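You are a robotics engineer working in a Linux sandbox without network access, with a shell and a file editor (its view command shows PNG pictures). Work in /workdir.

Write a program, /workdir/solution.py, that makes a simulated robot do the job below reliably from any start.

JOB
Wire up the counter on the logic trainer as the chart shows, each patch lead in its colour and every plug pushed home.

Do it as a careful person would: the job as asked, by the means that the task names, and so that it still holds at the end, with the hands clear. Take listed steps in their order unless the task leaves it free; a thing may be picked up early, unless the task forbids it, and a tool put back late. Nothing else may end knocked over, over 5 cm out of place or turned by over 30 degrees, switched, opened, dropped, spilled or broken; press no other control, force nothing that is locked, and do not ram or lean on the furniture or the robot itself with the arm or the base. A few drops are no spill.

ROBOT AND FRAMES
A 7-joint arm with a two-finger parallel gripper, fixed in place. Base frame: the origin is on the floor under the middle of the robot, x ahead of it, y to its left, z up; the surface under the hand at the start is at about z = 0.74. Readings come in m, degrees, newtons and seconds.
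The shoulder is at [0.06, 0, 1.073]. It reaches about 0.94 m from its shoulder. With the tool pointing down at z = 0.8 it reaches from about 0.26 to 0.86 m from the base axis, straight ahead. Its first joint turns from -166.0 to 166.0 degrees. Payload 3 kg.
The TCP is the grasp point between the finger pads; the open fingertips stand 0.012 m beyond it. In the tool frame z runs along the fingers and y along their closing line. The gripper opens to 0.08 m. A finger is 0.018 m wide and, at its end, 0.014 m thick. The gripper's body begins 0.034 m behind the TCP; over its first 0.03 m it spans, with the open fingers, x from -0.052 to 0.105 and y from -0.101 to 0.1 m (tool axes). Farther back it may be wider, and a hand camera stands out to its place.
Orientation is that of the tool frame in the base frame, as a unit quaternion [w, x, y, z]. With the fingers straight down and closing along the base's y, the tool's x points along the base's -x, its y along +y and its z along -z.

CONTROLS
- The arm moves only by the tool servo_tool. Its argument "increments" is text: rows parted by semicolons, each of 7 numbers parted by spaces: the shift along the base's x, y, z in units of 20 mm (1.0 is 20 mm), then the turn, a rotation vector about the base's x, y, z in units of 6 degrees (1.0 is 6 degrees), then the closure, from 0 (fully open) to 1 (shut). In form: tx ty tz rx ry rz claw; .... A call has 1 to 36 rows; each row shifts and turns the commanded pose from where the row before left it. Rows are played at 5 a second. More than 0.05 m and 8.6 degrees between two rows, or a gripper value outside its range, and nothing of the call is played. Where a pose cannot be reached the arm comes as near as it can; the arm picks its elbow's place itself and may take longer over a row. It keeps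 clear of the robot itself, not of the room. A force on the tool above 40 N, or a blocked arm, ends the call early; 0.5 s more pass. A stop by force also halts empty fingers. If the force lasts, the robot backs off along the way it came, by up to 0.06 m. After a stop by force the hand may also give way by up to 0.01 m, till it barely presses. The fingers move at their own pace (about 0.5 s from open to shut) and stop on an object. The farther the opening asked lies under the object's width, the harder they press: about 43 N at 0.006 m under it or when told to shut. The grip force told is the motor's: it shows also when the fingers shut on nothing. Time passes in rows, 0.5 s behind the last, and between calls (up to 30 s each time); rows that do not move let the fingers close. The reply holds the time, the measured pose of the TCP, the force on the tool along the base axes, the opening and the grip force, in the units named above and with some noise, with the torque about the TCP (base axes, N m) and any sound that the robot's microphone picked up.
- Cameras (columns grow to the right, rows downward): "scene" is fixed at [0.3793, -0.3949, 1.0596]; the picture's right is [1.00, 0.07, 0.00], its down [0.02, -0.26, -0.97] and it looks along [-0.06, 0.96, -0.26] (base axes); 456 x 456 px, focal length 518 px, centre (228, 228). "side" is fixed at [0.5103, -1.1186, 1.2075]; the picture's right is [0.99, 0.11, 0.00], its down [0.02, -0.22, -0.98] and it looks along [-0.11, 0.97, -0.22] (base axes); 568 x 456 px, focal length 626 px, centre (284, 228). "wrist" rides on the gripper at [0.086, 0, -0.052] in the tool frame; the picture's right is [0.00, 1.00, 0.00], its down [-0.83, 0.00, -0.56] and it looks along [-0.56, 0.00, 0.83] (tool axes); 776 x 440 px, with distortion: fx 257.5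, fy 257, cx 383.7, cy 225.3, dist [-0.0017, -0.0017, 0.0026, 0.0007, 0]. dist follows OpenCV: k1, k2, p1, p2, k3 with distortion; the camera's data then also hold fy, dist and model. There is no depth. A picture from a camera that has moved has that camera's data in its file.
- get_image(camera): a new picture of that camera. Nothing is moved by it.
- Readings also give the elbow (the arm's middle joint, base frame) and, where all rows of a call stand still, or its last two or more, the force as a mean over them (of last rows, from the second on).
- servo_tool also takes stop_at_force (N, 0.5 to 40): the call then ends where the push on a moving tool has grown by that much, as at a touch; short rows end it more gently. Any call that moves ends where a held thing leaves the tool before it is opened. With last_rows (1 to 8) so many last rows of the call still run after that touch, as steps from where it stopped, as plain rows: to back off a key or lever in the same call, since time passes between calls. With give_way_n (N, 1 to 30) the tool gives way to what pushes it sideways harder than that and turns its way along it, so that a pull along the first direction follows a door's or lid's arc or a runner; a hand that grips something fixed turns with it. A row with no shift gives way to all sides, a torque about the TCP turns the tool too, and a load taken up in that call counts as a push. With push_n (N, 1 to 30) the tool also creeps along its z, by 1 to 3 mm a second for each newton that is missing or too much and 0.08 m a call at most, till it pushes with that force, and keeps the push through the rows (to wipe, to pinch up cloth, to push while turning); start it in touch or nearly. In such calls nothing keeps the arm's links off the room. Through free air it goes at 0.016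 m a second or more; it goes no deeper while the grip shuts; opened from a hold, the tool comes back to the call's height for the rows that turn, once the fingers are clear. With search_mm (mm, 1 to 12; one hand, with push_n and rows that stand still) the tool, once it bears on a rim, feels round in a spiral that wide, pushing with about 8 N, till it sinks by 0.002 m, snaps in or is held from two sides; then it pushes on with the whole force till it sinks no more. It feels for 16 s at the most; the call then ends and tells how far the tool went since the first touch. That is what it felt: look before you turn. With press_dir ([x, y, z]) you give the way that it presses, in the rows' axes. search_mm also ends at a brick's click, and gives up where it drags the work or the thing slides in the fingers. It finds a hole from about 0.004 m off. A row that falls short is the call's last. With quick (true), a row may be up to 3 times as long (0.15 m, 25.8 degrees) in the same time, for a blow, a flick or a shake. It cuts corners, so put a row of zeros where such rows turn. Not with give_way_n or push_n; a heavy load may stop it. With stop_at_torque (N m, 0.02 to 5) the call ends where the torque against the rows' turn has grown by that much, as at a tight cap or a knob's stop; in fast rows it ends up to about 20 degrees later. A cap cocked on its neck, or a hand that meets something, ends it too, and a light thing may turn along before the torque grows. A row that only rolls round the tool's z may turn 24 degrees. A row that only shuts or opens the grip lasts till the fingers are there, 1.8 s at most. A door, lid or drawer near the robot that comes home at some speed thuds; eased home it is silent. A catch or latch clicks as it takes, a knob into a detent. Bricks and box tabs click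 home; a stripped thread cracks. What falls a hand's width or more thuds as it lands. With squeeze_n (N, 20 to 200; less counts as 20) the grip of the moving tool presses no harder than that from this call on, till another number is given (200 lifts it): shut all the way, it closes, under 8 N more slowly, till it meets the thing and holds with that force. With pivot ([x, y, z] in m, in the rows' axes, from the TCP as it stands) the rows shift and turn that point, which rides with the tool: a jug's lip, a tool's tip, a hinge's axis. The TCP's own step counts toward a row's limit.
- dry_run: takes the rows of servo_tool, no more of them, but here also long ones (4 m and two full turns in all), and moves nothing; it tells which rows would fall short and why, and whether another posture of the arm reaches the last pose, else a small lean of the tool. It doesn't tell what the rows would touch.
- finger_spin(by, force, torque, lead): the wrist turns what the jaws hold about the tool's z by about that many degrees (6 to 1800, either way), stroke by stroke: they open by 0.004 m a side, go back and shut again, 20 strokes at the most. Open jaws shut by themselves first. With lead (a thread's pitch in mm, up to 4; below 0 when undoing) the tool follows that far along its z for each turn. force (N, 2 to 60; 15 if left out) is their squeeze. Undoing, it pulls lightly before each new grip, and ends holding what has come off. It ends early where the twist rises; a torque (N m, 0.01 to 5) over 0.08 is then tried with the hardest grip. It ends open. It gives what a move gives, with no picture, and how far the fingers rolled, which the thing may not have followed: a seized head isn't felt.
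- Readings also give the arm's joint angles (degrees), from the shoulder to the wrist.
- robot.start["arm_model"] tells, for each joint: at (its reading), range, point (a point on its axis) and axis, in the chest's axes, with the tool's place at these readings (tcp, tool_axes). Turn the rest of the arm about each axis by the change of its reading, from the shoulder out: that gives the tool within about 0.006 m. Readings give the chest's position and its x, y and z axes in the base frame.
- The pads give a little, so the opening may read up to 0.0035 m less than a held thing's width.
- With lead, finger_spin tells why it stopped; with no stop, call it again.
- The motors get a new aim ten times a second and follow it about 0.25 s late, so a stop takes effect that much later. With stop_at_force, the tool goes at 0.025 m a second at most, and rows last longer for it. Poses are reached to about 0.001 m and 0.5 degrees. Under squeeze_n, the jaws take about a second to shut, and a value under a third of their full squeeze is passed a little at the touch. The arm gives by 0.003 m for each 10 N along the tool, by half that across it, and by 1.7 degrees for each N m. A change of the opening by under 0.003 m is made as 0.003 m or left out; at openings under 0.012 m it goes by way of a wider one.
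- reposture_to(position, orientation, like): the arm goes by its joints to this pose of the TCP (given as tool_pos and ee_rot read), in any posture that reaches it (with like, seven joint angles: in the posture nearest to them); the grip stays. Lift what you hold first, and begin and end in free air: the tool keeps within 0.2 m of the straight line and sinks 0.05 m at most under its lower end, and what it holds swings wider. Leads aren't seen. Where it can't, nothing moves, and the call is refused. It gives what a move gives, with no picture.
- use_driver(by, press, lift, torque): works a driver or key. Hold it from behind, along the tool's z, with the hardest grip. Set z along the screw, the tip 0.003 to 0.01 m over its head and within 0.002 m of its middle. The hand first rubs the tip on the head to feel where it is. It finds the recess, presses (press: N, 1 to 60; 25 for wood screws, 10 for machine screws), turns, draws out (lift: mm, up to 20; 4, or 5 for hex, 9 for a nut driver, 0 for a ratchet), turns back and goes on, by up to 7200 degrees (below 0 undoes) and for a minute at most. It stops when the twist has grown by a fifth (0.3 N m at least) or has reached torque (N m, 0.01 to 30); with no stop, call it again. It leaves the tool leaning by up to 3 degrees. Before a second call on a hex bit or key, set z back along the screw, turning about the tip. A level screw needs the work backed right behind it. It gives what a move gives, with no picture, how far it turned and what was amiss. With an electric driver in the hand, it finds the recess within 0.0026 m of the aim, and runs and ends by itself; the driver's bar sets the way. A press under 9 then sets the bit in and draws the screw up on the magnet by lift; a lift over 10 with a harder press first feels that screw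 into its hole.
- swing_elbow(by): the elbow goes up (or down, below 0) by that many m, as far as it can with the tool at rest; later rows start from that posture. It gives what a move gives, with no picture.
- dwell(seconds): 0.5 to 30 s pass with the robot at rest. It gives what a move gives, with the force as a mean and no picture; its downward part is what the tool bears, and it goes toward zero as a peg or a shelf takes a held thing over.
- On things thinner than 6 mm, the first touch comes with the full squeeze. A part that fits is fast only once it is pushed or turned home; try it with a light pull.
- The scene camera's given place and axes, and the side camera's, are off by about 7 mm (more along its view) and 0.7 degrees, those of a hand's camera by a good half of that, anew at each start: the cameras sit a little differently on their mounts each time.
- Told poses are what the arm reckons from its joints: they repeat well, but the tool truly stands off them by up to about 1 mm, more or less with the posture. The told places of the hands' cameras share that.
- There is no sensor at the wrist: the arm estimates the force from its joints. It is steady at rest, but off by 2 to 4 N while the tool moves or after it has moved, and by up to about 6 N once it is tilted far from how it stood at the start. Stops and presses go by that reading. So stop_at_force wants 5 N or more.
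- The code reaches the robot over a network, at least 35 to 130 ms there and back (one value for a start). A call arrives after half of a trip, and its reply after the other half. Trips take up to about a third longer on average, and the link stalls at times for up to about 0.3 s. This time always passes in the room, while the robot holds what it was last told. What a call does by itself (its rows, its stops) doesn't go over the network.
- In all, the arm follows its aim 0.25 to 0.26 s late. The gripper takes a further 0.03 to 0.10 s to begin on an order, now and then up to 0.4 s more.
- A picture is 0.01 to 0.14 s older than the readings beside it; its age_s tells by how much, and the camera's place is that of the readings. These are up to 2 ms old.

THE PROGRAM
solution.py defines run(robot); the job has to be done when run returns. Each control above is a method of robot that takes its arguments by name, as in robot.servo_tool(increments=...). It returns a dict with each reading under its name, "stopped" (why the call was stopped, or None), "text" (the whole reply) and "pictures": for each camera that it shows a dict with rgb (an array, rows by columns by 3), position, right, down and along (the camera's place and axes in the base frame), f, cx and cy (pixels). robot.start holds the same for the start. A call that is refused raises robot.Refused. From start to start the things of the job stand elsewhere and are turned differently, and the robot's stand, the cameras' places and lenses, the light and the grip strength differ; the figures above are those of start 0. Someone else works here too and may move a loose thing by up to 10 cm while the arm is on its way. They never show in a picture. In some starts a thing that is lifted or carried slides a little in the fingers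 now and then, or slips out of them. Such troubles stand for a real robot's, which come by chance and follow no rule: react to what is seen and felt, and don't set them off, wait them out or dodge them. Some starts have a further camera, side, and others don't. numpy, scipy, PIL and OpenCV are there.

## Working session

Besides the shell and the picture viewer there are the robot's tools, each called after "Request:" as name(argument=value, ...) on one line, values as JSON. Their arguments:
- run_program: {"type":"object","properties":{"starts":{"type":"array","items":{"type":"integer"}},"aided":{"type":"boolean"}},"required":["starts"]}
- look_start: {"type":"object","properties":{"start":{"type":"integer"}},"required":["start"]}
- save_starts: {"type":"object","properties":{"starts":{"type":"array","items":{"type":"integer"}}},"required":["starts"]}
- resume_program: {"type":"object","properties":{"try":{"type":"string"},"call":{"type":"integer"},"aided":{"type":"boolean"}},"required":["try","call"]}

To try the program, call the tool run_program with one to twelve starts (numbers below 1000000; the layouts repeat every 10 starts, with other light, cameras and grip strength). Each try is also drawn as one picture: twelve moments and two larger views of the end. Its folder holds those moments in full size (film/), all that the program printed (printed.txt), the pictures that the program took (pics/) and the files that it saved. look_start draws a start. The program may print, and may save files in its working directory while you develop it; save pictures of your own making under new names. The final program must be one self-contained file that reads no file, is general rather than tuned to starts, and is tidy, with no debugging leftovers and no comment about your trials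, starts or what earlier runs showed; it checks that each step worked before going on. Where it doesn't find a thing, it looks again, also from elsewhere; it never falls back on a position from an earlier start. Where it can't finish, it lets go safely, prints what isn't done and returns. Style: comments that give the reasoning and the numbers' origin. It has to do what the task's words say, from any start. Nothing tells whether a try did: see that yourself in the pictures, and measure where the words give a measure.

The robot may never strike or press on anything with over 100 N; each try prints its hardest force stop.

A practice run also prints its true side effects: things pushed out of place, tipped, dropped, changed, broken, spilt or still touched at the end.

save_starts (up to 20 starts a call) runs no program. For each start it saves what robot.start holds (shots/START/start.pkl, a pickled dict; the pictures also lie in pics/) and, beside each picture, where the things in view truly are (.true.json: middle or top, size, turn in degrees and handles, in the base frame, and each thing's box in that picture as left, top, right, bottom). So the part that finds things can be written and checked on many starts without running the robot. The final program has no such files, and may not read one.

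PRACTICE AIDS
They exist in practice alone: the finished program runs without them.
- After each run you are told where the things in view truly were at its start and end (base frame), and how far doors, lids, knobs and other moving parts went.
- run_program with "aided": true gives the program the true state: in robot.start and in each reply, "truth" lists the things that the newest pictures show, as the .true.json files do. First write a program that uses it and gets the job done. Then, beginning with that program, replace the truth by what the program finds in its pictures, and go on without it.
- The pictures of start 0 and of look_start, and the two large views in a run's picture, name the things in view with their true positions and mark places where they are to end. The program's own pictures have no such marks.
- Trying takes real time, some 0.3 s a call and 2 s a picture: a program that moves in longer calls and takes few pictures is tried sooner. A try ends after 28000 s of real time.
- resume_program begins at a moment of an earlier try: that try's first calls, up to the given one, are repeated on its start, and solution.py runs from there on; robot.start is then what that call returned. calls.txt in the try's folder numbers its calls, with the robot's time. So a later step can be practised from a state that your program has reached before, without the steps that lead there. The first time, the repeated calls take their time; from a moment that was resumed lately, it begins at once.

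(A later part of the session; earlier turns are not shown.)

```bash
cd /workdir; cat src/f_job.py
```

```text
# A yard is a stretch of free mat on which a lead is laid out: the places of its far and its near plug.
FRONT_YARD = np.array([(-140, -145, 0), (-30, -145, 0)], float)
LEFT_YARD = np.array([(-325, -95, 0), (-220, 20, 0)], float)
SPARE_YARD = np.array([(110, -140, 0), (-120, -160, 0)], float)
# The chart: colour, first socket, second socket. The two leads that lie in front of the case go first,
# since the hand could not reach them past a full row of display sockets.
LEADS = [('green', '4', 'Q4'), ('blue', '8', 'Q8'), ('red', 'Q1', '1'), ('yellow', 'Q2', '2'),
         ('white', 'CLK', 'SLOW'), ('black', 'CLEAR', 'OUT')]
# Where the camera points at each socket, so that the fingers pass between the neighbours, the hand
# stays clear of the chart and the button, and the cord leaves on the side of its other end.
SIDES = {'8': 45, '4': 45, '2': 45, '1': 45, 'Q8': -120, 'Q4': -120, 'Q2': -55, 'Q1': -60,
         'CLK': -65, 'SLOW': -115, 'CLEAR': -30, 'OUT': -110}
# Places on the case's top edge where a plug can be swung upright, and the azimuth into the case.
# The camera comes down over the panel there, so they lie between the rows of sockets.
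LANES = [(np.array([x, y, 0.0]), side) for x, y, side in
         ((100, -85, 90), (-86, -85, 90), (-140, 13, 0), (-140, -62, 0), (140, -12, 180))]
GRIP = np.array([-0.5, 0.0, 7.0])       # where the barrel is pinched, in the tool's frame
LOW = 70.0                              # the tool's height while it draws a lead over the table
HIGH = 115.0                            # and over the panel, where the loops of cord stand 80 mm high
STILL = [(np.zeros(3), np.zeros(3))]


def at_height(place, height):
    return np.r_[place[:2], height]


class Scene:
    """Pictures of one moment, and what they show of a lead."""

    def __init__(self, bench, pictures):
        self.bench, self.views = bench, [bench.view(picture) for picture in pictures]
        self.likes = {colour: [likeness(view.rgb, bench.white, colour) for view in self.views] for colour, _, _ in LEADS}

    def join(self, other):
        self.views += other.views
        self.likes = {colour: likes + other.likes[colour] for colour, likes in self.likes.items()}

    def plugs(self, colour, middle, reach):
        """The loose plugs of a colour. A true one fits by 0.5 to 1, a false one by less and 0.2 under it."""
        plugs = [plug for plug in find_plugs(self.views, self.likes[colour], middle, reach)
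                 if self.bench.clearance(plug.middle[None]) > 1 and plug.fit > 0.3]
        log('   plugs', colour, [(round(float(p.fit), 2), np.round(p.middle).astype(int).tolist(), round(azimuth(p.axis)), round(np.degrees(np.arcsin(-p.axis[2])))) for p in plugs[:3]])  #D
        return [plug for plug in plugs if plug.fit > max(0.45, plugs[0].fit - 0.2)]

    def cord(self, colour, start, direction, length):
        return trace_cord(self.views, self.likes[colour], start, direction, length)

    def clutter(self, colour, middle):
        """Points, 2 mm apart, of the other leads round a place."""
        likes = np.max([likes for other, likes in self.likes.items() if other != colour], 0)
        points = np.vstack([grid(at_height(middle, ground(middle) + height), 25, 2.0) for height in (2, 6, 10)])
        return points[agreement(self.views, likes, points) > 0.5]


def caught(points, place, axes, opening, margin=0.0):
    """How many of these points the fingers would land on or close on."""
    x, y, z = ((points - place) @ axes).T
    return np.sum((np.abs(x) < 9 + margin) & (np.abs(y) < opening / 2 + 14 + margin) & (z < 13 + margin))


class Job:
    def __init__(self, robot):
        self.arm = Arm(robot)
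        robot.arm = self.arm  #D
        self.bench = Bench(self.arm)
        self.hints = {}     # colour: where its loose plug was last seen or laid
        self.random = np.random.default_rng(0)
        log('## frame', self.arm.frame.origin, self.arm.frame.yaw, 'mount', self.bench.mount * 10, 'edges', [np.round([self.bench.inside(e, np.array(p)) for p in ([-150, 0, 0], [150, 0, 0], [0, -150, 0])]).tolist() for e in self.bench.edges])  #D

    def tag(self, *tag):  #D
        self.arm.robot.tag = tag  #D

    def yard(self, places):
        """A yard kept off the table's edge and the wall by three times the scatter of a hanging plug."""
        return self.bench.keep_off(places, front=72, wall=95)

    def rise(self, height):
        if self.arm.place[2] < height - 2:
            self.arm.move(at_height(self.arm.place, height), speed=120)

    def look_from(self, places):
        """Looks down from these places, with the hand's broad side clear of the room's wall."""
        places = self.bench.keep_off(np.array(places, float), wall=135)
        self.rise(150)
        self.arm.reposture(places[0], hand(-90))
        pictures = [self.bench.look()]
        for place in places[1:]:
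            self.arm.move(place, hand(-90), 200)
            pictures.append(self.bench.look())
        return Scene(self.bench, pictures)

    def survey(self):
        """Notes where each lead lies. Two rows of three views cover the table twice."""
        scene = self.look_from([(x, y, 220) for x, y in ((-220, -140), (0, -140), (200, -140), (200, 10), (0, 10), (-220, 10))])
        for colour, *sockets in LEADS:
            wired = all(socket in self.bench.filled for socket in sockets)
            plugs = [] if wired else scene.plugs(colour, np.array([-30, -50, 0]), 400)
            self.hints[colour] = plugs[0].middle if plugs else None
        return scene

    def look_near(self, spot):
        over = self.bench.keep_off(np.array([min(spot[0], 270), min(spot[1], 30), 165]), wall=190)
        return self.look_from([over + [-55, -15, 0], over + [55, 15, 0], over + [0, -50, -15]])

    def find(self, colour):
        """The loose plugs of a colour and the scene that shows them."""
        for again in (False, True):
            if again or self.hints.get(colour) is None:
                self.survey()
            if self.hints[colour] is not None:
                scene = self.look_near(self.hints[colour])
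                plugs = scene.plugs(colour, self.hints[colour], 150)
                if plugs:
                    return plugs, scene
        raise Trouble('no loose plug is found')

    def plan_grasp(self, plug, others, clutter):
        """The best way to pinch a plug across its barrel, camera on the pin's side, or None:
        (cost, the tool's place, its axes, the opening, where along the plug it is pinched)."""
        side, dip = azimuth(plug.axis), np.degrees(np.arcsin(-plug.axis[2]))
        barrels = np.vstack([np.zeros((0, 3))] + [other.at(np.arange(BACK + 4, FRONT, 3)) for other in others])
        plans = []
        # A grip that is askew by 20 degrees turns the plug as it closes, and needs a wider opening.
        for along, lean, (skew, opening) in itertools.product((-12, -9, -6), (0, 10, -10, 20, -20),
                                                              ((0, 24), (0, 18), (0, 15), (20, 25), (-20, 25))):
            axes = hand(side + skew, lean)
            place = plug.at(along) - axes @ GRIP
            tips = place + hand_points(opening)[0] @ axes.T
            lift = max(0, ground(place) + 1.5 - tips[:, 2].min())       # the fingertips just clear the table
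            place = place + lift * UP
            crowd = caught(clutter, place, axes, opening)       # a cord gives up to 40, a barrel more
            cost = ((along + 12) / 2 + abs(dip + lean - 20) / 25 + abs(lean) / 10 + abs(skew) / 8
                    + abs(24 - opening) / 4 + lift / 2 + crowd / 8)
            if lift < 4.5 and crowd < 50 and not caught(barrels, place, axes, opening, BARREL):
                gap = self.bench.room(place, axes, opening)
                if gap > 2.5:
                    plans.append((cost + 12 / gap, place, axes, opening, along))
        return min(plans, key=lambda plan: plan[0], default=None)

    def close_on(self, place, axes):
        """Comes down gently on a place and shuts the fingers, lightly enough for a barrel to turn in them."""
        arm = self.arm
        arm.follow([(place + 40 * UP, axes), (place + 13 * UP, axes)], 100)
        arm.move(place, axes, 25, stop_at_force=8)
        if arm.place[2] > place[2] + 3.5:
            raise Trouble('something lies under the fingers')
        arm.grip(0, squeeze_n=20)

    def pick(self, colour):
        """Picks up a loose plug of that colour; gives where along it the fingers pinch, and its swing."""
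        arm = self.arm
        self.tag(colour, 'find')  #D
        plugs, scene = self.find(colour)
        self.hints[colour] = plugs[0].middle
        plans = [(plan[0] - 5 * plug.fit, plug, plan) for plug in plugs for plan in
                 [self.plan_grasp(plug, [other for other in plugs if other is not plug], scene.clutter(colour, plug.middle))] if plan]
        if not plans:
            raise Trouble('the plug lies too near to something')
        _, plug, (_, place, axes, arm.opening, _) = min(plans, key=lambda plan: plan[0])
        # Two near views fix the plug to a millimetre, and show that it is still there.
        self.tag(colour, 'near')  #D
        level_hand = hand(side_and_tilt(axes)[0])
        aside = level_hand[:, 1] * (45 if level_hand[:, 1] @ (place - [0, -120, 0]) < 0 else -45)
        arm.reposture(at_height(place + aside, ground(place) + 145), level_hand)
        pictures = [self.bench.look()]
        arm.move(self.bench.keep_off(at_height(place - 15 * level_hand[:, 0], place[2] + 75), chart=40), level_hand)
        scene = Scene(self.bench, pictures + [self.bench.look()])
        plugs = scene.plugs(colour, plug.middle, 45)
        same = [other for other in plugs if np.linalg.norm(other.middle - plug.middle) < 12 and other.axis @ plug.axis > 0.8]
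        plan = same and self.plan_grasp(same[0], [other for other in plugs if other not in same], scene.clutter(colour, plug.middle))
        if not plan:
            raise Trouble('the plug is not as it seemed')
        _, place, axes, arm.opening, along = plan
        log('## grasp', place, plan[0], np.round(side_and_tilt(axes)[0]), np.round(np.linalg.norm(side_and_tilt(axes)[1])), arm.opening, along, 'crowd', caught(scene.clutter(colour, plug.middle), place, axes, arm.opening)); inhand(arm, colour, 'table')  #D
        self.close_on(place, axes)
        self.check_hold()
        arm.move(at_height(place, max(LOW, place[2] + 70)), level_hand, 100)
        return along, swing_of(Plug(GRIP, same[0].axis @ axes))

    def check_hold(self):
        if not 8.5 < self.arm.width < 13:       # the barrel reads 10 to 12, the cord 2 to 3
            raise Trouble('the barrel is not between the fingers')

    def fetch(self, colour, anchor, yard):
        """Takes a lead by its cord, as near to a loose plug as may be, and lays it in its yard."""
        arm = self.arm
        self.tag(colour, 'fetch')  #D
        scene = self.survey()
        spot = SOCKETS[anchor] if self.hints[colour] is None and anchor else self.hints[colour]
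        if spot is None:
            raise Trouble('the lead is not found')
        if self.hints[colour] is not None:
            scene.join(self.look_near(spot))
        plugs = scene.plugs(colour, spot, 150)
        # Each cord comes with its points' distances from the loose plug.
        cords = [scene.cord(colour, plug.at(TAIL), -plug.axis, 110 if anchor else 160) for plug in plugs]
        cords = [(cord, STEP * np.arange(len(cord))) for cord in cords]
        if anchor:
            cord = scene.cord(colour, SOCKETS[anchor] + TOP * UP, UP, CORD)
            cords.append((cord[::-1], CORD - STEP * np.arange(len(cord))[::-1]))
        barrels = np.vstack([np.zeros((0, 3))] + [plug.at(np.arange(BACK, TIP, 3)) for plug in plugs])
        plans = []
        for number, (cord, lengths) in enumerate(cords):
            log('   cord', len(cord), np.round(cord[::6]).astype(int).tolist())  #D
            own = np.vstack([barrels] + [other for k, (other, _) in enumerate(cords) if k != number and not anchor])
            for i in range(2, len(cord) - 2):
                way = unit(cord[i - 2] - cord[i + 2])
                place = at_height(cord[i], max(cord[i, 2] + 4, ground(cord[i]) + 12.5))
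                clutter = scene.clutter(colour, place)
                for side, opening in itertools.product((0, 180), (18, 12)):
                    axes = hand(azimuth(way) + side)
                    gap = self.bench.room(place, axes, opening)
                    if gap > 2.5 and abs(way[2]) < 0.75 and 15 <= lengths[i] < CORD - 50:
                        crowd = caught(clutter, place, axes, opening, 1) + 15 * caught(own, place, axes, opening, 3)
                        plans.append((lengths[i] / 30 + side / 180 + (18 - opening) / 4 + crowd / 4 + 15 / gap
                                      + self.random.uniform(0, 1), place, axes, opening, lengths[i]))
        if not plans:
            raise Trouble('no free stretch of its cord is seen')
        _, place, axes, arm.opening, length = min(plans, key=lambda plan: plan[0])
        log('## pinch', place, side_and_tilt(axes)[0], arm.opening, length, min(plans, key=lambda plan: plan[0])[0])  #D
        arm.reposture(at_height(place, 150), axes)
        self.close_on(place, axes)
        if arm.width < 1.2:
            raise Trouble('the cord is not between the fingers')
        if anchor:
            # The hand keeps within the cord's reach, less 25 mm for its bends, and passes high over the plugs.
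            foot, reach = SOCKETS[anchor], CORD - length - 25
            height = np.clip(TABLE + length + 80, LOW, TOP + max(0.7 * reach, 35))
            spot = self.within(yard[1], foot, np.sqrt(max(reach ** 2 - (height - TOP) ** 2, 0)))
            over = at_height((place + 2 * foot) / 3, TOP + np.clip(0.9 * reach, 35, 170))
            arm.follow([(over, axes), (at_height(spot, height), axes)], 25, stop_at_force=10)
            self.put_down(colour, spot, axes)
        else:
            self.lay(colour, yard)
            self.put_down(colour, yard[1], arm.axes)
        scene_(arm, colour, 'fetched')  #D

    @staticmethod
    def within(place, middle, reach):
        return middle + unit(place - middle) * min(np.linalg.norm(place - middle), reach)

    def lay(self, colour, yard):
        """Lifts the whole lead over everything and lays its far end in the yard, pin trailing."""
        arm, way = self.arm, unit(yard[1] - yard[0])
        axes = hand(azimuth(way))
        # The lead hangs 290 mm down and 40 mm behind, and swings once a second; easing each move
        # over that time leaves it hanging still.
        arm.move(at_height(arm.place, 385), speed=130, ease=5)
        arm.move(yard[0] + 16 * way + 385 * UP, axes, 130, ease=5)
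        if arm.width < 1.2:
            raise Trouble('the lead has slipped out')
        scene_(arm, colour, 'hang')  #D
        arm.follow([(yard[0] + ahead * way + height * UP, axes) for ahead, height in
                    ((16, 275), (28, 247), (120, 228), (170, 150))], 80, ease=3)
        scene_(arm, colour, 'laid')  #D
        self.hints[colour] = yard.mean(0)

    def put_down(self, colour, spot, axes):
        """Lowers what is held over a spot till it bears or the hand is near something, and lets go."""
        arm = self.arm
        heights = np.arange(LOW, ground(spot) + 13, -4.0)
        free = list(itertools.takewhile(lambda z: self.bench.room(at_height(spot, z), axes, 26) > 4, heights))
        arm.follow([(at_height(spot, max(arm.place[2], LOW)), axes), (at_height(spot, min(free[:10], default=LOW)), axes)], 80)
        arm.move(at_height(spot, min(free, default=LOW)), axes, 20, stop_at_force=6)
        arm.grip(26)
        self.hints[colour] = spot
        self.rise(150)

    def carry(self, goal, axes, anchor):
        """Takes the held plug across the panel. Where its other end is in a socket, it goes in an arc
        that keeps the cord nearly taut: above the other plugs, and hanging clear of the fingers."""
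        places = np.linspace(self.arm.place, goal, 6)
        spans = np.linalg.norm(places[:, :2] - SOCKETS[anchor][:2], axis=1) if anchor else np.full(6, CORD)
        places[:, 2] = np.maximum(HIGH, TOP + np.sqrt(np.maximum(170 ** 2 - spans ** 2, 0)))
        self.arm.follow([(places[0], self.arm.axes)] + [(place, axes) for place in [*places, goal]], 100, rest=1)

    def choose_lane(self, near):
        """The free lane that is nearest to a place."""
        def cost(lane):
            edge, side = lane
            blocked = min(self.bench.room(edge - out * level(side) + height * UP, hand(side, lean), 11)
                          for out, height, lean in ((38, 9, -21), (18, 24, -18))) < 3
            return np.linalg.norm(edge - 40 * level(side) - near) + 1000 * blocked
        return min(LANES, key=cost)

    def swing_upright(self, colour, lane, along, swing):
        """Presses the pin against the case's wall so that the plug turns between the pads until it
        points nearly along the fingers."""
        arm, (edge, side) = self.arm, lane
        inward, length = level(side), TIP - along
        goal = edge - 48 * inward + LOW * UP
        if (ground(np.linspace(arm.place, goal, 12), 15) == 0).any():
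            self.rise(HIGH)
            arm.move(at_height(goal, HIGH), hand(side), 120)
        arm.move(goal, hand(side), 120)
        self.check_hold()
        self.tag(colour, 'before')  #D
        view = self.bench.view(self.bench.look(tolerance=0))
        plug = fit_held(view, shades(view.rgb, self.bench.white), likeness(view.rgb, self.bench.white, colour),
                        arm.place, arm.axes, GRIP, along, [0.56, 0, 0.83], swing + np.arange(-20, 21, 2))
        log('   seen', plug.fit, 'prior', swing, 'beta', swing_of(plug), 'c', plug.middle, 'lane', edge); inhand(arm, colour, 'before')  #D
        # The arc begins beyond the largest likely swing, since a lower pin just meets the wall later.
        # The pin has to point down by some 20 degrees, or the wall would push it back instead; the
        # hand leans for that, by 23 degrees at most, where the camera comes near the panel.
        swing, pinch = max(swing, swing_of(plug)) + 2, plug.at(along) * [1, 0, 1]
        lean = -np.clip(swing - 70, 0, 23)
        poses = []
        for share in np.linspace(0, 1, 18):
            slant, late = np.radians((swing + lean) * (1 - share)), max(0, 2 * share - 1)
            axes = hand(side, lean * (1 - late))
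            tip = edge + inward * (1 - 3 * late ** 2) - 12 * UP
            poses.append((tip - length * (inward * np.sin(slant) - UP * np.cos(slant)) - axes @ pinch, axes))
        first, axes = poses[0]
        arm.follow([(at_height(first - 12 * inward, LOW - 10), axes), (first - 6 * inward, axes)], 90)
        if not arm.follow(poses, 30):
            arm.shift(30 * UP - 15 * inward)
            raise Trouble('the hand met something at the wall')
        arm.grip(0, squeeze_n=200)
        self.check_hold()

    def shoot(self):
        """A view of the held plug, which also brings the frame up to date, with the tool's pose."""
        return self.bench.view(self.bench.look(tolerance=0)), self.arm.place, self.arm.axes

    def press_flat(self, colour, lane):
        """Presses the barrel flat against the wall, which leaves it straight within a degree or two.
        Gives a shot of it, and its middle in the tool's frame to about 2 mm."""
        arm, (edge, side) = self.arm, lane
        inward, axes = level(side), hand(side)
        # At a height of 16 the fingertips clear the panel, and the pin the table, by 4 mm. The barrel
        # turns at 5 N until it lies flat, and then not before 14 N.
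        arm.follow([(edge - out * inward + height * UP, axes) for out, height in ((13, arm.place[2]), (15, 16), (11, 16))], 60)
        felt = not arm.shift(18 * inward, 2.6, stop_at_force=8)
        touch = arm.pose[0]
        arm.follow([(arm.place - 8 * inward, axes), (arm.place - 20 * inward + 60 * UP, axes)], 90, rest=1)
        self.check_hold()
        self.tag(colour, 'upright')  #D
        shot = self.shoot()       # the push may have slid the case
        offset = np.clip((edge - arm.frame.from_base(touch)) @ inward - BARREL, -7, 4)
        middle = fit_nose([shot], np.array([offset, 0, 20 - (offset + 2)]), UP)
        log('   flat', felt, middle, 'side', side); inhand(arm, colour, 'upright')  #D
        if not felt:
            raise Trouble('the plug did not meet the wall')
        return shot, middle

    def feel(self, place, axes):
        """Lowers the tool from 5 mm above a place till the pin bears; gives the height that it stops at."""
        arm = self.arm
        arm.follow([(at_height(arm.place, place[2] + 5), axes), (place + 5 * UP, axes)], 30, rest=1)
        arm.shift(-15 * UP, 8, stop_at_force=7)
        return arm.place[2]

    def insert(self, colour, socket, anchor, shot, middle):
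        """Pushes the upright plug home; if that fails, it is lifted out again and False is given."""
        arm, axes = self.arm, hand(SIDES[socket])
        aim = SOCKETS[socket] - axes @ (middle + TIP * UP)      # the tool's place when the tip is at the socket's mouth
        self.carry(aim + 14 * UP, axes, anchor)
        self.check_hold()
        self.tag(colour, 'hover')  #D
        shots = [shot, self.shoot()]
        inhand(arm, colour, 'hover')  #D
        # A picture gives only the ray on which the plug lies. Touching the panel beside the socket tells
        # how far the plug stands out of the fingers, and so its place on that ray.
        floor = self.feel(aim + 7 * axes[:, 0] + 2 * UP, axes)
        guess = np.array([middle[0] - (floor - aim[2]), 0, floor - TIP])
        arm.move(at_height(arm.place, floor + 8), axes, 40, rest=1)
        self.check_hold()
        self.tag(colour, 'touch')  #D
        shots.append(self.shoot())
        middle = fit_nose(shots, guess, np.array([1.0, 0, 0]))
        mouth = locate_ring(shots[1][0], SOCKETS[socket], 2.0)
        aim = (SOCKETS[socket] if mouth is None else mouth) - axes @ (middle + TIP * UP)
        log('   touch', middle, 'ring', None if mouth is None else mouth - SOCKETS[socket])  #D
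        heard = len(arm.heard)
        # The mouth takes a pin that is 2 mm off, and it sinks by a millimetre or more where it does.
        for off in ((0, 0), (2.5, 0), (-2.5, 0), (0, 2.5), (0, -2.5), (5, 0), (-5, 0)):
            depth = floor - self.feel(aim + axes[:, :2] @ off, axes)
            log('   felt', off, 'depth', depth, 'hand', (arm.place - aim) @ axes)  #D
            if depth > 1.2 and self.push(floor, heard):
                break
        self.tag(colour, 'in'); self.bench.look(); inhand(arm, colour, 'in ' + arm.heard[heard:])  #D
        self.ease_off()
        if 'snap' in arm.heard[heard:]:
            self.bench.filled[socket] = colour
            arm.grip(18)
            self.tag(colour, 'open'); self.bench.look(); inhand(arm, colour, 'open')  #D
        arm.shift(30 * UP, 50)
        log('   rise', arm.force)  #D
        arm.shift(60 * UP)
        scene_(arm, colour, 'up')  #D
        return socket in self.bench.filled

    def ease_off(self):
        """Takes the strain out of the arm, which gives by 0.4 mm for each newton."""
        self.arm.shift(UP * np.clip(0.4 * self.arm.force[2], 0, 14), 40)

    def push(self, floor, heard):
        """Pushes ever harder until the plug snaps home, rocking it in case it is wedged. Gives False
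        if the first, light push shows that the pin is not in the socket."""
        arm = self.arm
        for force, rock in ((12, 0), (24, 0), (29, 0), (29, 3.5), (29, -7)):
            if rock:
                self.ease_off()
                arm.shift(rock * arm.axes[:, 0], 10)
            arm.play(STILL * 7, push_n=force, give_way_n=2 if force < 20 else 3, press_dir=[0, 0, -1])
            depth = floor - arm.place[2]
            log('   pushed', force, rock, arm.heard[heard:], 'depth', depth, 'F', arm.force @ arm.axes)  #D
            if depth < 4:
                self.ease_off()
                return False
            if 'snap' not in arm.heard[heard:] and force > 25 and depth > 9:
                arm.shift(-4 * UP, 8)       # 9 N more than can be asked for
            if 'snap' in arm.heard[heard:] or arm.place[2] < 21:      # lower, the fingers would reach the button
                break
        return True

    def let_go(self, colour, anchor, yard):
        """Puts down whatever is held in its yard, and lifts the hand. An upright plug is leant so
        that it falls with its pin away from its cord."""
        arm, heading = self.arm, azimuth(yard[1] - yard[0])
        if arm.opening == 0 and arm.width > 1.2:
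            if anchor:
                spot = self.within(yard[1], SOCKETS[anchor], 205)
                self.carry(at_height(spot, HIGH), hand(heading + 180), anchor)
                self.put_down(colour, spot, hand(heading + 180, 30))
            else:
                with contextlib.suppress(Trouble):
                    self.lay(colour, yard)
                self.put_down(colour, yard[1], hand(heading, 30))
            scene_(arm, colour, 'put')  #D
        arm.grip(max(arm.opening, 18))
        self.rise(150)

    def take(self, colour, anchor, yard):
        """Picks up a plug; where that fails twice, the lead is first laid out afresh by its cord."""
        for attempt in range(7):
            try:
                if attempt in (2, 4, 6):
                    self.fetch(colour, anchor, yard)
                return self.pick(colour)
            except Trouble as trouble:
                print(f'{colour} lead: {trouble}; looking again')
                log('## TROUBLE', colour, trouble)  #D
                self.let_go(colour, anchor, yard)
        return None

    def set_aside(self, colour):
        """Moves a loose lead to the front of the case, out of the left yard."""
        log('## =====', colour, 'aside', 0)  #D
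        yard = self.yard(SPARE_YARD)
        if self.take(colour, None, yard):
            self.let_go(colour, None, yard)

    def wire(self, colour, sockets):
        """Plugs in those ends of a lead that are still loose."""
        for attempt in range(7):
            empty = [socket for socket in sockets if socket not in self.bench.filled]
            anchor = next((socket for socket in sockets if socket not in empty), None)
            yard = self.yard(FRONT_YARD if (anchor or sockets[0]).isdigit() else LEFT_YARD)
            if empty: log('## =====', colour, empty[0], attempt)  #D
            grasp = empty and self.take(colour, anchor, yard)
            if not grasp:
                return
            heard = len(self.arm.heard)
            try:
                if not anchor:
                    self.lay(colour, yard)
                lane = self.choose_lane(SOCKETS[anchor] if anchor else yard[0] + 200 * unit(yard[1] - yard[0]))
                self.swing_upright(colour, lane, *grasp)
                if not self.insert(colour, empty[0], anchor, *self.press_flat(colour, lane)):
                    raise Trouble('the plug does not go home')
            except Trouble as trouble:
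                print(f'{colour} plug for {empty[0]}: {trouble}; starting over')
                log('## TROUBLE', colour, empty[0], trouble)  #D
                self.let_go(colour, anchor, yard)
            if 'pop' in self.arm.heard[heard:]:
                self.check_sockets()

    def check_sockets(self):
        """Strikes off each socket whose ring shows again: its plug has been pulled out."""
        self.tag('', 'check')  #D
        scene = self.look_from([(-110, -70, 150), (0, -30, 150), (110, -70, 150)])
        for socket in list(self.bench.filled):
            if any(locate_ring(view, SOCKETS[socket], 2.0) is not None for view in scene.views):
                log('## EMPTY', socket)  #D
                self.hints[self.bench.filled.pop(socket)] = None

    def undone(self):
        return [lead for lead in LEADS if not all(socket in self.bench.filled for socket in lead[1:])]


def run(robot):
    robot = Spy(robot)  #D
    try:
        job = Job(robot)
    except Trouble as trouble:
        print(f'Not done: no lead is wired, as {trouble}.')
        return
    for first_pass in (True, False):
        for colour, *sockets in job.undone():
            if first_pass and colour == 'red':
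                job.set_aside('black')
            job.wire(colour, sockets)
        job.check_sockets()
    for colour, first, second in job.undone():
        print(f'Not done: the {colour} lead from {first} to {second}.')
    log('## END', len(job.bench.filled))  #D
```

```bash
cd /workdir; cat src/b_cal.py src/c_see.py src/d_fit.py
```

```text
def find_trainer(arm):
    """Sets the arm's frame on the trainer's panel; gives the wrist camera's mount and the pictures."""
    height = 740 - TABLE
    picture, first = arm.robot.start['pictures']['wrist'], arm.bearing(arm.place)
    for swing in (0, -30, 30, -60, 60, None):
        # A glimpse of a few sockets is followed up from above, where a true find fits by over 0.4.
        fit, frame = spot_trainer(View(picture), height)
        if fit > 0.12 and abs(wrap(frame.yaw + 90 - azimuth(frame.origin - SHOULDER))) < 75:
            arm.frame = frame
            arm.reposture(np.array([0, -60, 280]), hand(-90, 20))
            picture = arm.picture()
            fit, arm.frame = spot_trainer(View(picture), height)
            if fit > 0.4:
                break
        arm.frame = Frame()
        if swing is None:
            raise Trouble('the trainer is not found')
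        arm.reposture(SHOULDER + 450 * level(first + swing) + 1080 * UP, hand(first + swing + 180, 10))
        picture = arm.picture()
    # Rolling the hand tells the camera's sideways error from the panel's place; leaning it and
    # changing the height tell the rest.
    pictures, mount = [picture], np.zeros(6)
    for place, side, lean in (((0, -50, 110), -90, 25), ((20, 10, 90), -130, 0),
                              ((-40, -10, 90), 0, 0), ((0, -80, 100), 90, 0)):
        arm.move(place, hand(side, lean))
        pictures.append(arm.picture())
    arm.frame, mount = adjust(pictures, arm.frame, mount, (10, 5, 2.5))
    return mount, pictures


# Log colour ratios (red / green, blue / green) of the leads against the panel's white.
TINTS = {'red': (1.0, -0.1), 'yellow': (0.22, -0.95), 'green': (-0.53, -0.44), 'blue': (-0.43, 0.59)}
NEUTRAL = np.array([0.03, -0.02])


def ramp(value, low, high):
    return np.clip((value - low) / (high - low), 0, 1)


def shades(rgb, white):
    """For each pixel its two log colour ratios and its log brightness, against the panel's white."""
    smooth = (cv2.GaussianBlur(rgb.astype(np.float32), (0, 0), 0.7) + 6) / np.float32(white + 6)
    return np.log(np.dstack([smooth[..., ::2] / smooth[..., 1:2], smooth.mean(2)]))


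def likeness(rgb, white, colour):
    """For each pixel, from 0 to 1, how much it looks like a lead of that colour."""
    shade = shades(rgb, white)
    tint, light = shade[..., :2], shade[..., 2]
    if colour in TINTS:
        hue = unit(np.array(TINTS[colour]))
        along, across = tint @ hue, np.abs(tint @ [hue[1], -hue[0]])
        # The mat has the green lead's hue at 0.21, a third of its strength.
        like = ramp(along, 0.27, 0.55) * ramp(across / np.maximum(along, 0.1), 0.6, 0.35)
    else:
        like = ramp(np.linalg.norm(cv2.GaussianBlur(tint, (0, 0), 0.7) - NEUTRAL, axis=2), 0.19, 0.07)
        if colour == 'white':       # judged against its surroundings, as the hand's shadow halves the light
            around = np.log((cv2.medianBlur(rgb, 75) + 6.0).mean(2) / (white + 6).mean())
            like *= ramp(light - around, 0.03, 0.45)
        else:
            like *= ramp(light, -0.15, -0.7)
    return like.astype(np.float32)


# A plug along its axis, from its middle, measured in close pictures: the pin (radius 1.8) ends at
# 24.5, the barrel spans -14..10, and a cone tapers from there to the cord (radius 1.7) at -24.
TIP, FRONT, BACK, TAIL, BARREL = 24.5, 10.0, -14.0, -24.0, 5.8
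TOP = FRONT - TAIL      # the height at which the cord leaves a plug that is home
# Marks on its outline: place along the axis, distance from it, and the face that bounds it there
# (0 the side, 1 and -1 the barrel's ends, 2 the tip).
BODY = np.array([(s, side * r, face) for side in (1, -1) for s, r, face in
                 [(s, BARREL, 0) for s in np.linspace(-12.5, 8.5, 7)]
                 + [(-17, 3.7, 0), (-20, 3.1, 0), (-23, 2.6, 0), (-27, 1.7, 0), (-31, 1.7, 0)]
                 + [(FRONT, r, 1) for r in (2.8, 3.5, 4.2, 4.9)] + [(BACK, r, -1) for r in (4.6, 5.1)]])
PIN = np.array([(s, r, 0) for s in (18.5, 20.5, 22.5) for r in (-1.7, 1.7)] + [(TIP, r, 2) for r in (-0.5, 0, 0.5)])
NOSE = np.array([(s, side * r, face) for side in (1, -1) for s, r, face in
                 [(s, BARREL, 0) for s in (-2, 1, 4, 7)] + [(FRONT, r, 1) for r in np.arange(2, 5.1, 0.5)]])
CORD, STEP = 265.0, 5.0     # the cord between its plugs, and the steps in which it is traced
FINGER_ROW = 300        # the fingers cover the wrist picture from about row 310 down


def ground(points, margin=0.0):
    """The height of the panel or of the table under these points."""
    return np.where((np.abs(points[..., :2]) < HALF + margin).all(-1), 0, TABLE)


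def in_sight(view, points):
    """Whether points are in the picture, above the fingers and not behind the trainer's case."""
    pixels = view.project(points)
    inside = ((pixels > 5) & (pixels < [view.rgb.shape[1] - 5, FINGER_ROW])).all(-1)
    ray = view.place - points
    at_panel = points + ray * (np.maximum(-points[..., 2:], 0) / ray[..., 2:])
    return inside & ~((points[..., 2] < 0) & (np.abs(at_panel[..., :2]) < HALF).all(-1))


def outline(view, marks, middles, axes, spread):
    """For each pose of a plug: places a little inside and outside of these marks on its outline as
    the camera sees it, and whether the barrel leaves them in sight."""
    middles, axes = middles[:, None], axes[:, None]
    s, r, face = marks.T[:, :, None]
    ray = middles + s * axes - view.place
    across = unit(np.cross(axes, ray))
    upward = np.cross(axes, across)                 # from the axis towards the camera
    lengthwise = np.cross(unit(ray), across)
    cos = (unit(ray) * axes).sum(-1, keepdims=True)
    sin = np.sqrt(1 - cos ** 2)
    rim = np.sqrt(BARREL ** 2 - r ** 2)
    points = middles + s * axes + r * across + (np.abs(face) == 1) * face * np.sign(cos) * rim * upward
    points += (face == 2) * 2 * (lengthwise - axes)     # the tip is half a ball
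    normals = unit(np.where(face == 0, r * across, face * rim * lengthwise + np.abs(cos) * r * across))
    step = normals * spread * (0.5 + 0.7 * np.linalg.norm(ray, axis=-1, keepdims=True) / view.focal[0])
    clear = (s >= BACK) | ((BACK - s) * sin > rim * np.abs(cos) + 0.5)
    return points - step, points + step, points - 0.7 * np.abs(r) * normals, clear[..., 0]


def plug_scores(views, likes, middles, axes, spread):
    """How well loose plugs at these poses fit the pictures, from 0 to 1."""
    total, count = 0.0, 0.0
    for view, like in zip(views, likes):
        inside, outside, core, weight = outline(view, BODY, middles, axes, spread)
        contrast = 0.7 * view.sample(like, inside) + 0.3 * view.sample(like, core) - view.sample(like, outside)
        # A cord can pass for one side of a barrel but not for both, so the weaker side counts most.
        left, right = np.split(contrast, 2, axis=1)
        both = 0.7 * np.minimum(left, right) + 0.3 * np.maximum(left, right)
        seen = in_sight(view, middles)
        fit = (np.tile(both, 2) * weight).sum(1) / weight.shape[1]
        total, count = total + seen * np.sqrt(np.maximum(fit, 0) + 0.01), count + seen
    # It takes two pictures to fix a place, and a loose plug rests on the table or on the panel.
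    ends = middles[:, None] + axes[:, None] * np.array([TIP, FRONT, BACK])[:, None]
    lowest = ends[..., 2] - np.linalg.norm(axes[:, :2], axis=1)[:, None] * [2, BARREL, BARREL]
    gap = (lowest - ground(ends)).min(1)
    return (total / np.maximum(count, 2)) ** 2 * (1 - 0.3 * ramp(gap, 3, 30)) * (1 - ramp(-gap, 1, 10))


def search(score, start, scatter, rounds, count=200):
    """Finds a maximum by drawing samples ever closer round the best ones; score also gets the
    outline's spread in pixels, which narrows as the samples do."""
    random = np.random.default_rng(0)
    mean, shape = np.array(start, float), np.diag(np.square(scatter))
    for spread in np.geomspace(2.5, 1.3, rounds):
        samples = random.multivariate_normal(mean, shape, count, method='cholesky')
        best = samples[np.argsort(score(samples, spread))[-count // 10:]]
        shape = 0.3 * shape + 0.7 * (best - mean).T @ (best - mean) / len(best)
        mean = best.mean(0)
    return mean, score(mean[None], spread)[0]


class Plug:
    """A plug's middle, the direction of its pin and how well that fits the pictures."""

    def __init__(self, middle, axis, fit=0.0):
        self.middle, self.axis, self.fit = middle, unit(axis), fit

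    def at(self, along):
        return self.middle + np.multiply.outer(along, self.axis)


def fit_plug(views, likes, guess, reach=3.0):
    """Refines a guess that is right to about reach mm and 15 degrees."""
    basis = np.linalg.svd(guess.axis[None])[2][1:]
    x, fit = search(lambda x, spread: plug_scores(views, likes, x[:, :3], unit(guess.axis + x[:, 3:] @ basis), spread),
                    [*guess.middle, 0, 0], [reach, reach, reach, 0.25, 0.25], 14)
    return Plug(x[:3], guess.axis + x[3:] @ basis, fit)


def agreement(views, likes, points):
    """How much the pictures agree on a colour at a grid of points: the least of two or more."""
    seen = np.array([in_sight(view, points) for view in views])
    colour = np.array([view.sample(like, points) for view, like in zip(views, likes)])
    return np.where(seen, colour, 1).min(0) * (seen.sum(0) >= 2) * (points[..., 2] > ground(points))


def find_plugs(views, likes, middle, reach):
    """All plugs of one colour within reach of a place, the best fitting first."""
    step = 2.0
    disc = cv2.getStructuringElement(cv2.MORPH_ELLIPSE, (5, 5)).astype(np.float32)
    seeds = []
    # A barrel is where all views show the colour over a disc wider than a cord.
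    for height in np.arange(TABLE + BARREL, 25, 8):
        points = grid(np.r_[middle[:2], height], int(reach / step), step)
        common = agreement(views, likes, points).astype(np.float32)
        thick = cv2.filter2D(common, -1, disc / disc.sum()) - 0.7 * cv2.blur(common, (15, 15))
        peaks = (thick > 0.15) & (thick == cv2.dilate(thick, np.ones((7, 7))))
        seeds += zip(thick[peaks], points[peaks])
    directions = np.array([level(a) * np.cos(dip) - UP * np.sin(dip) for dip in np.radians([0, 25, 50, 80])
                           for a in np.arange(0, 360, 15)])
    guesses = []
    for _, seed in sorted(seeds, key=lambda seed: -seed[0])[:40]:
        axes = np.tile(directions, (3, 1))
        middles = seed + axes * np.repeat([-4, 2, 8], len(directions))[:, None]
        scores = plug_scores(views, likes, middles, axes, 2.5)
        for way in (1, -1):     # a barrel looks much alike from both ends, so both ways are tried
            best = np.argmax(scores - (way * axes @ axes[scores.argmax()] < 0))
            guesses.append(Plug(middles[best], axes[best], scores[best]))
    fitted, tried = [], []
    for guess in sorted(guesses, key=lambda plug: -plug.fit):
        if len(tried) < 12 and not any(np.linalg.norm(guess.middle - other.middle) < 12
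                                       and guess.axis @ other.axis > 0.7 for other in tried):
            tried.append(guess)
            fitted.append(fit_plug(views, likes, guess))
    plugs = []
    for plug in sorted(fitted, key=lambda plug: -plug.fit):
        if all(np.linalg.norm(plug.at(np.linspace(-20, 15, 8))[:, None] - other.at(np.linspace(-20, 15, 8)), axis=2).min(1).mean() > 9
               for other in plugs):
            plugs.append(plug)
    return plugs


def swing_of(plug):
    """How far a held plug's pin is swung from the fingers' direction towards the camera."""
    return np.degrees(np.arctan2(plug.axis[0], plug.axis[2]))


def fit_held(view, shade, like, place, axes, anchor, along, slide, swings):
    """The plug between the fingers, in the tool's frame. One picture does not tell its distance, so
    the plug's point at along is taken to lie on a line: through anchor, in the direction slide."""
    shift, aside, swing = (v.ravel() for v in np.meshgrid(np.arange(-9, 9.1, 0.5), [-0.7, 0, 0.7], swings))
    directions = np.column_stack([np.sin(np.radians(swing)), 0 * swing, np.cos(np.radians(swing))])
    middles = anchor + np.outer(shift, slide) + np.outer(aside, [0, 1, 0]) - along * directions
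    features = np.dstack([shade * np.float32([2, 2, 1]), like])
    scores = -0.05 * (shift / 9) ** 2
    # The hand shades the plug and the pin is bare metal, so any change of shade counts as an edge.
    for marks, by_colour in ((BODY[BODY[:, 0] > TAIL], 0.4), (PIN, 0.0)):
        inside, outside, _, clear = outline(view, marks, place + middles @ axes.T, directions @ axes.T, 0.9)
        change = view.sample(features, inside) - view.sample(features, outside)
        edge = (1 - by_colour) * np.tanh(np.linalg.norm(change[..., :3], axis=2) / 0.35) + by_colour * change[..., 3]
        scores = scores + (edge * clear * np.where(marks[:, 2] > 0, 2, 1)).sum(1) / 52
    best = scores.argmax()
    return Plug(middles[best], directions[best], scores[best])


def fit_nose(shots, guess, slide):
    """An upright plug's middle in the tool's frame: a guess, moved sideways and in the direction slide
    till the front of the barrel fits all shots (view, the tool's place, its axes). The ground
    differs between the shots, so its edges drop out, and the fit repeats to 0.2 mm."""
    shift, aside = (v.ravel() for v in np.meshgrid(np.arange(-6, 6, 0.1), np.arange(-1.8, 1.9, 0.15)))
    middles = guess * [1, 0, 1] + np.outer(shift, slide) + np.outer(aside, [0, 1, 0])
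    scores = 0.0
    for view, place, axes in shots:
        inside, outside, _, _ = outline(view, NOSE, place + middles @ axes.T, np.tile(axes[:, 2], (len(shift), 1)), 0.9)
        image = cv2.GaussianBlur(view.rgb.astype(np.float32), (0, 0), 0.8)
        scores += np.sqrt(np.linalg.norm(view.sample(image, inside) - view.sample(image, outside), axis=2)).mean(1)
    return middles[scores.argmax()]


def trace_cord(views, likes, start, direction, length):
    """Follows a cord from a plug's tail for as long as it is seen: points that are STEP apart.
    Of all ways on, the 150 that best keep to the colour in every picture are kept at each step."""
    window = np.ones((13, 13), np.uint8)        # wider than a cord, so that broad patches drop out
    lines = [cv2.GaussianBlur(like - 0.7 * cv2.morphologyEx(like, cv2.MORPH_OPEN, window), (0, 0), 1.0) for like in likes]
    random = np.random.default_rng(0)
    paths = (start + random.normal(0, 1.2, (150, 3)))[:, None]
    ways, totals = np.tile(direction, (150, 1)), np.zeros(150)
    best = (0.0, paths[0])
    for _ in range(int(length / STEP)):
        onward = unit(ways[:, None] + random.normal(0, 0.3, (len(ways), 24, 3)))
        points = paths[:, -1:] + STEP * onward
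        sunk = np.maximum(ground(points, 4) + 1.5 - points[..., 2], 0)      # 4 mm keep it off the case's dark wall
        seen = np.array([in_sight(view, points) for view in views])
        colour = np.array([view.sample(line, points) for view, line in zip(views, lines)])
        fit = (seen * np.sqrt(np.clip(colour, 0, 1))).sum(0) / np.maximum(seen.sum(0), 2)
        gains = fit ** 2 - 0.3 - 0.6 * (1 - (onward * ways[:, None]).sum(-1)) - 0.3 * sunk
        scores = (totals[:, None] + gains).ravel()
        order = np.argsort(-scores)
        _, firsts = np.unique(np.round(points.reshape(-1, 3)[order] / 1.5), axis=0, return_index=True)
        keep = order[np.sort(firsts)[:150]]
        paths = np.concatenate([paths[keep // 24], points.reshape(-1, 1, 3)[keep]], 1)
        ways, totals = onward.reshape(-1, 3)[keep], scores[keep]
        if totals[0] > best[0]:
            best = (totals[0], paths[0])
    return best[1]
```

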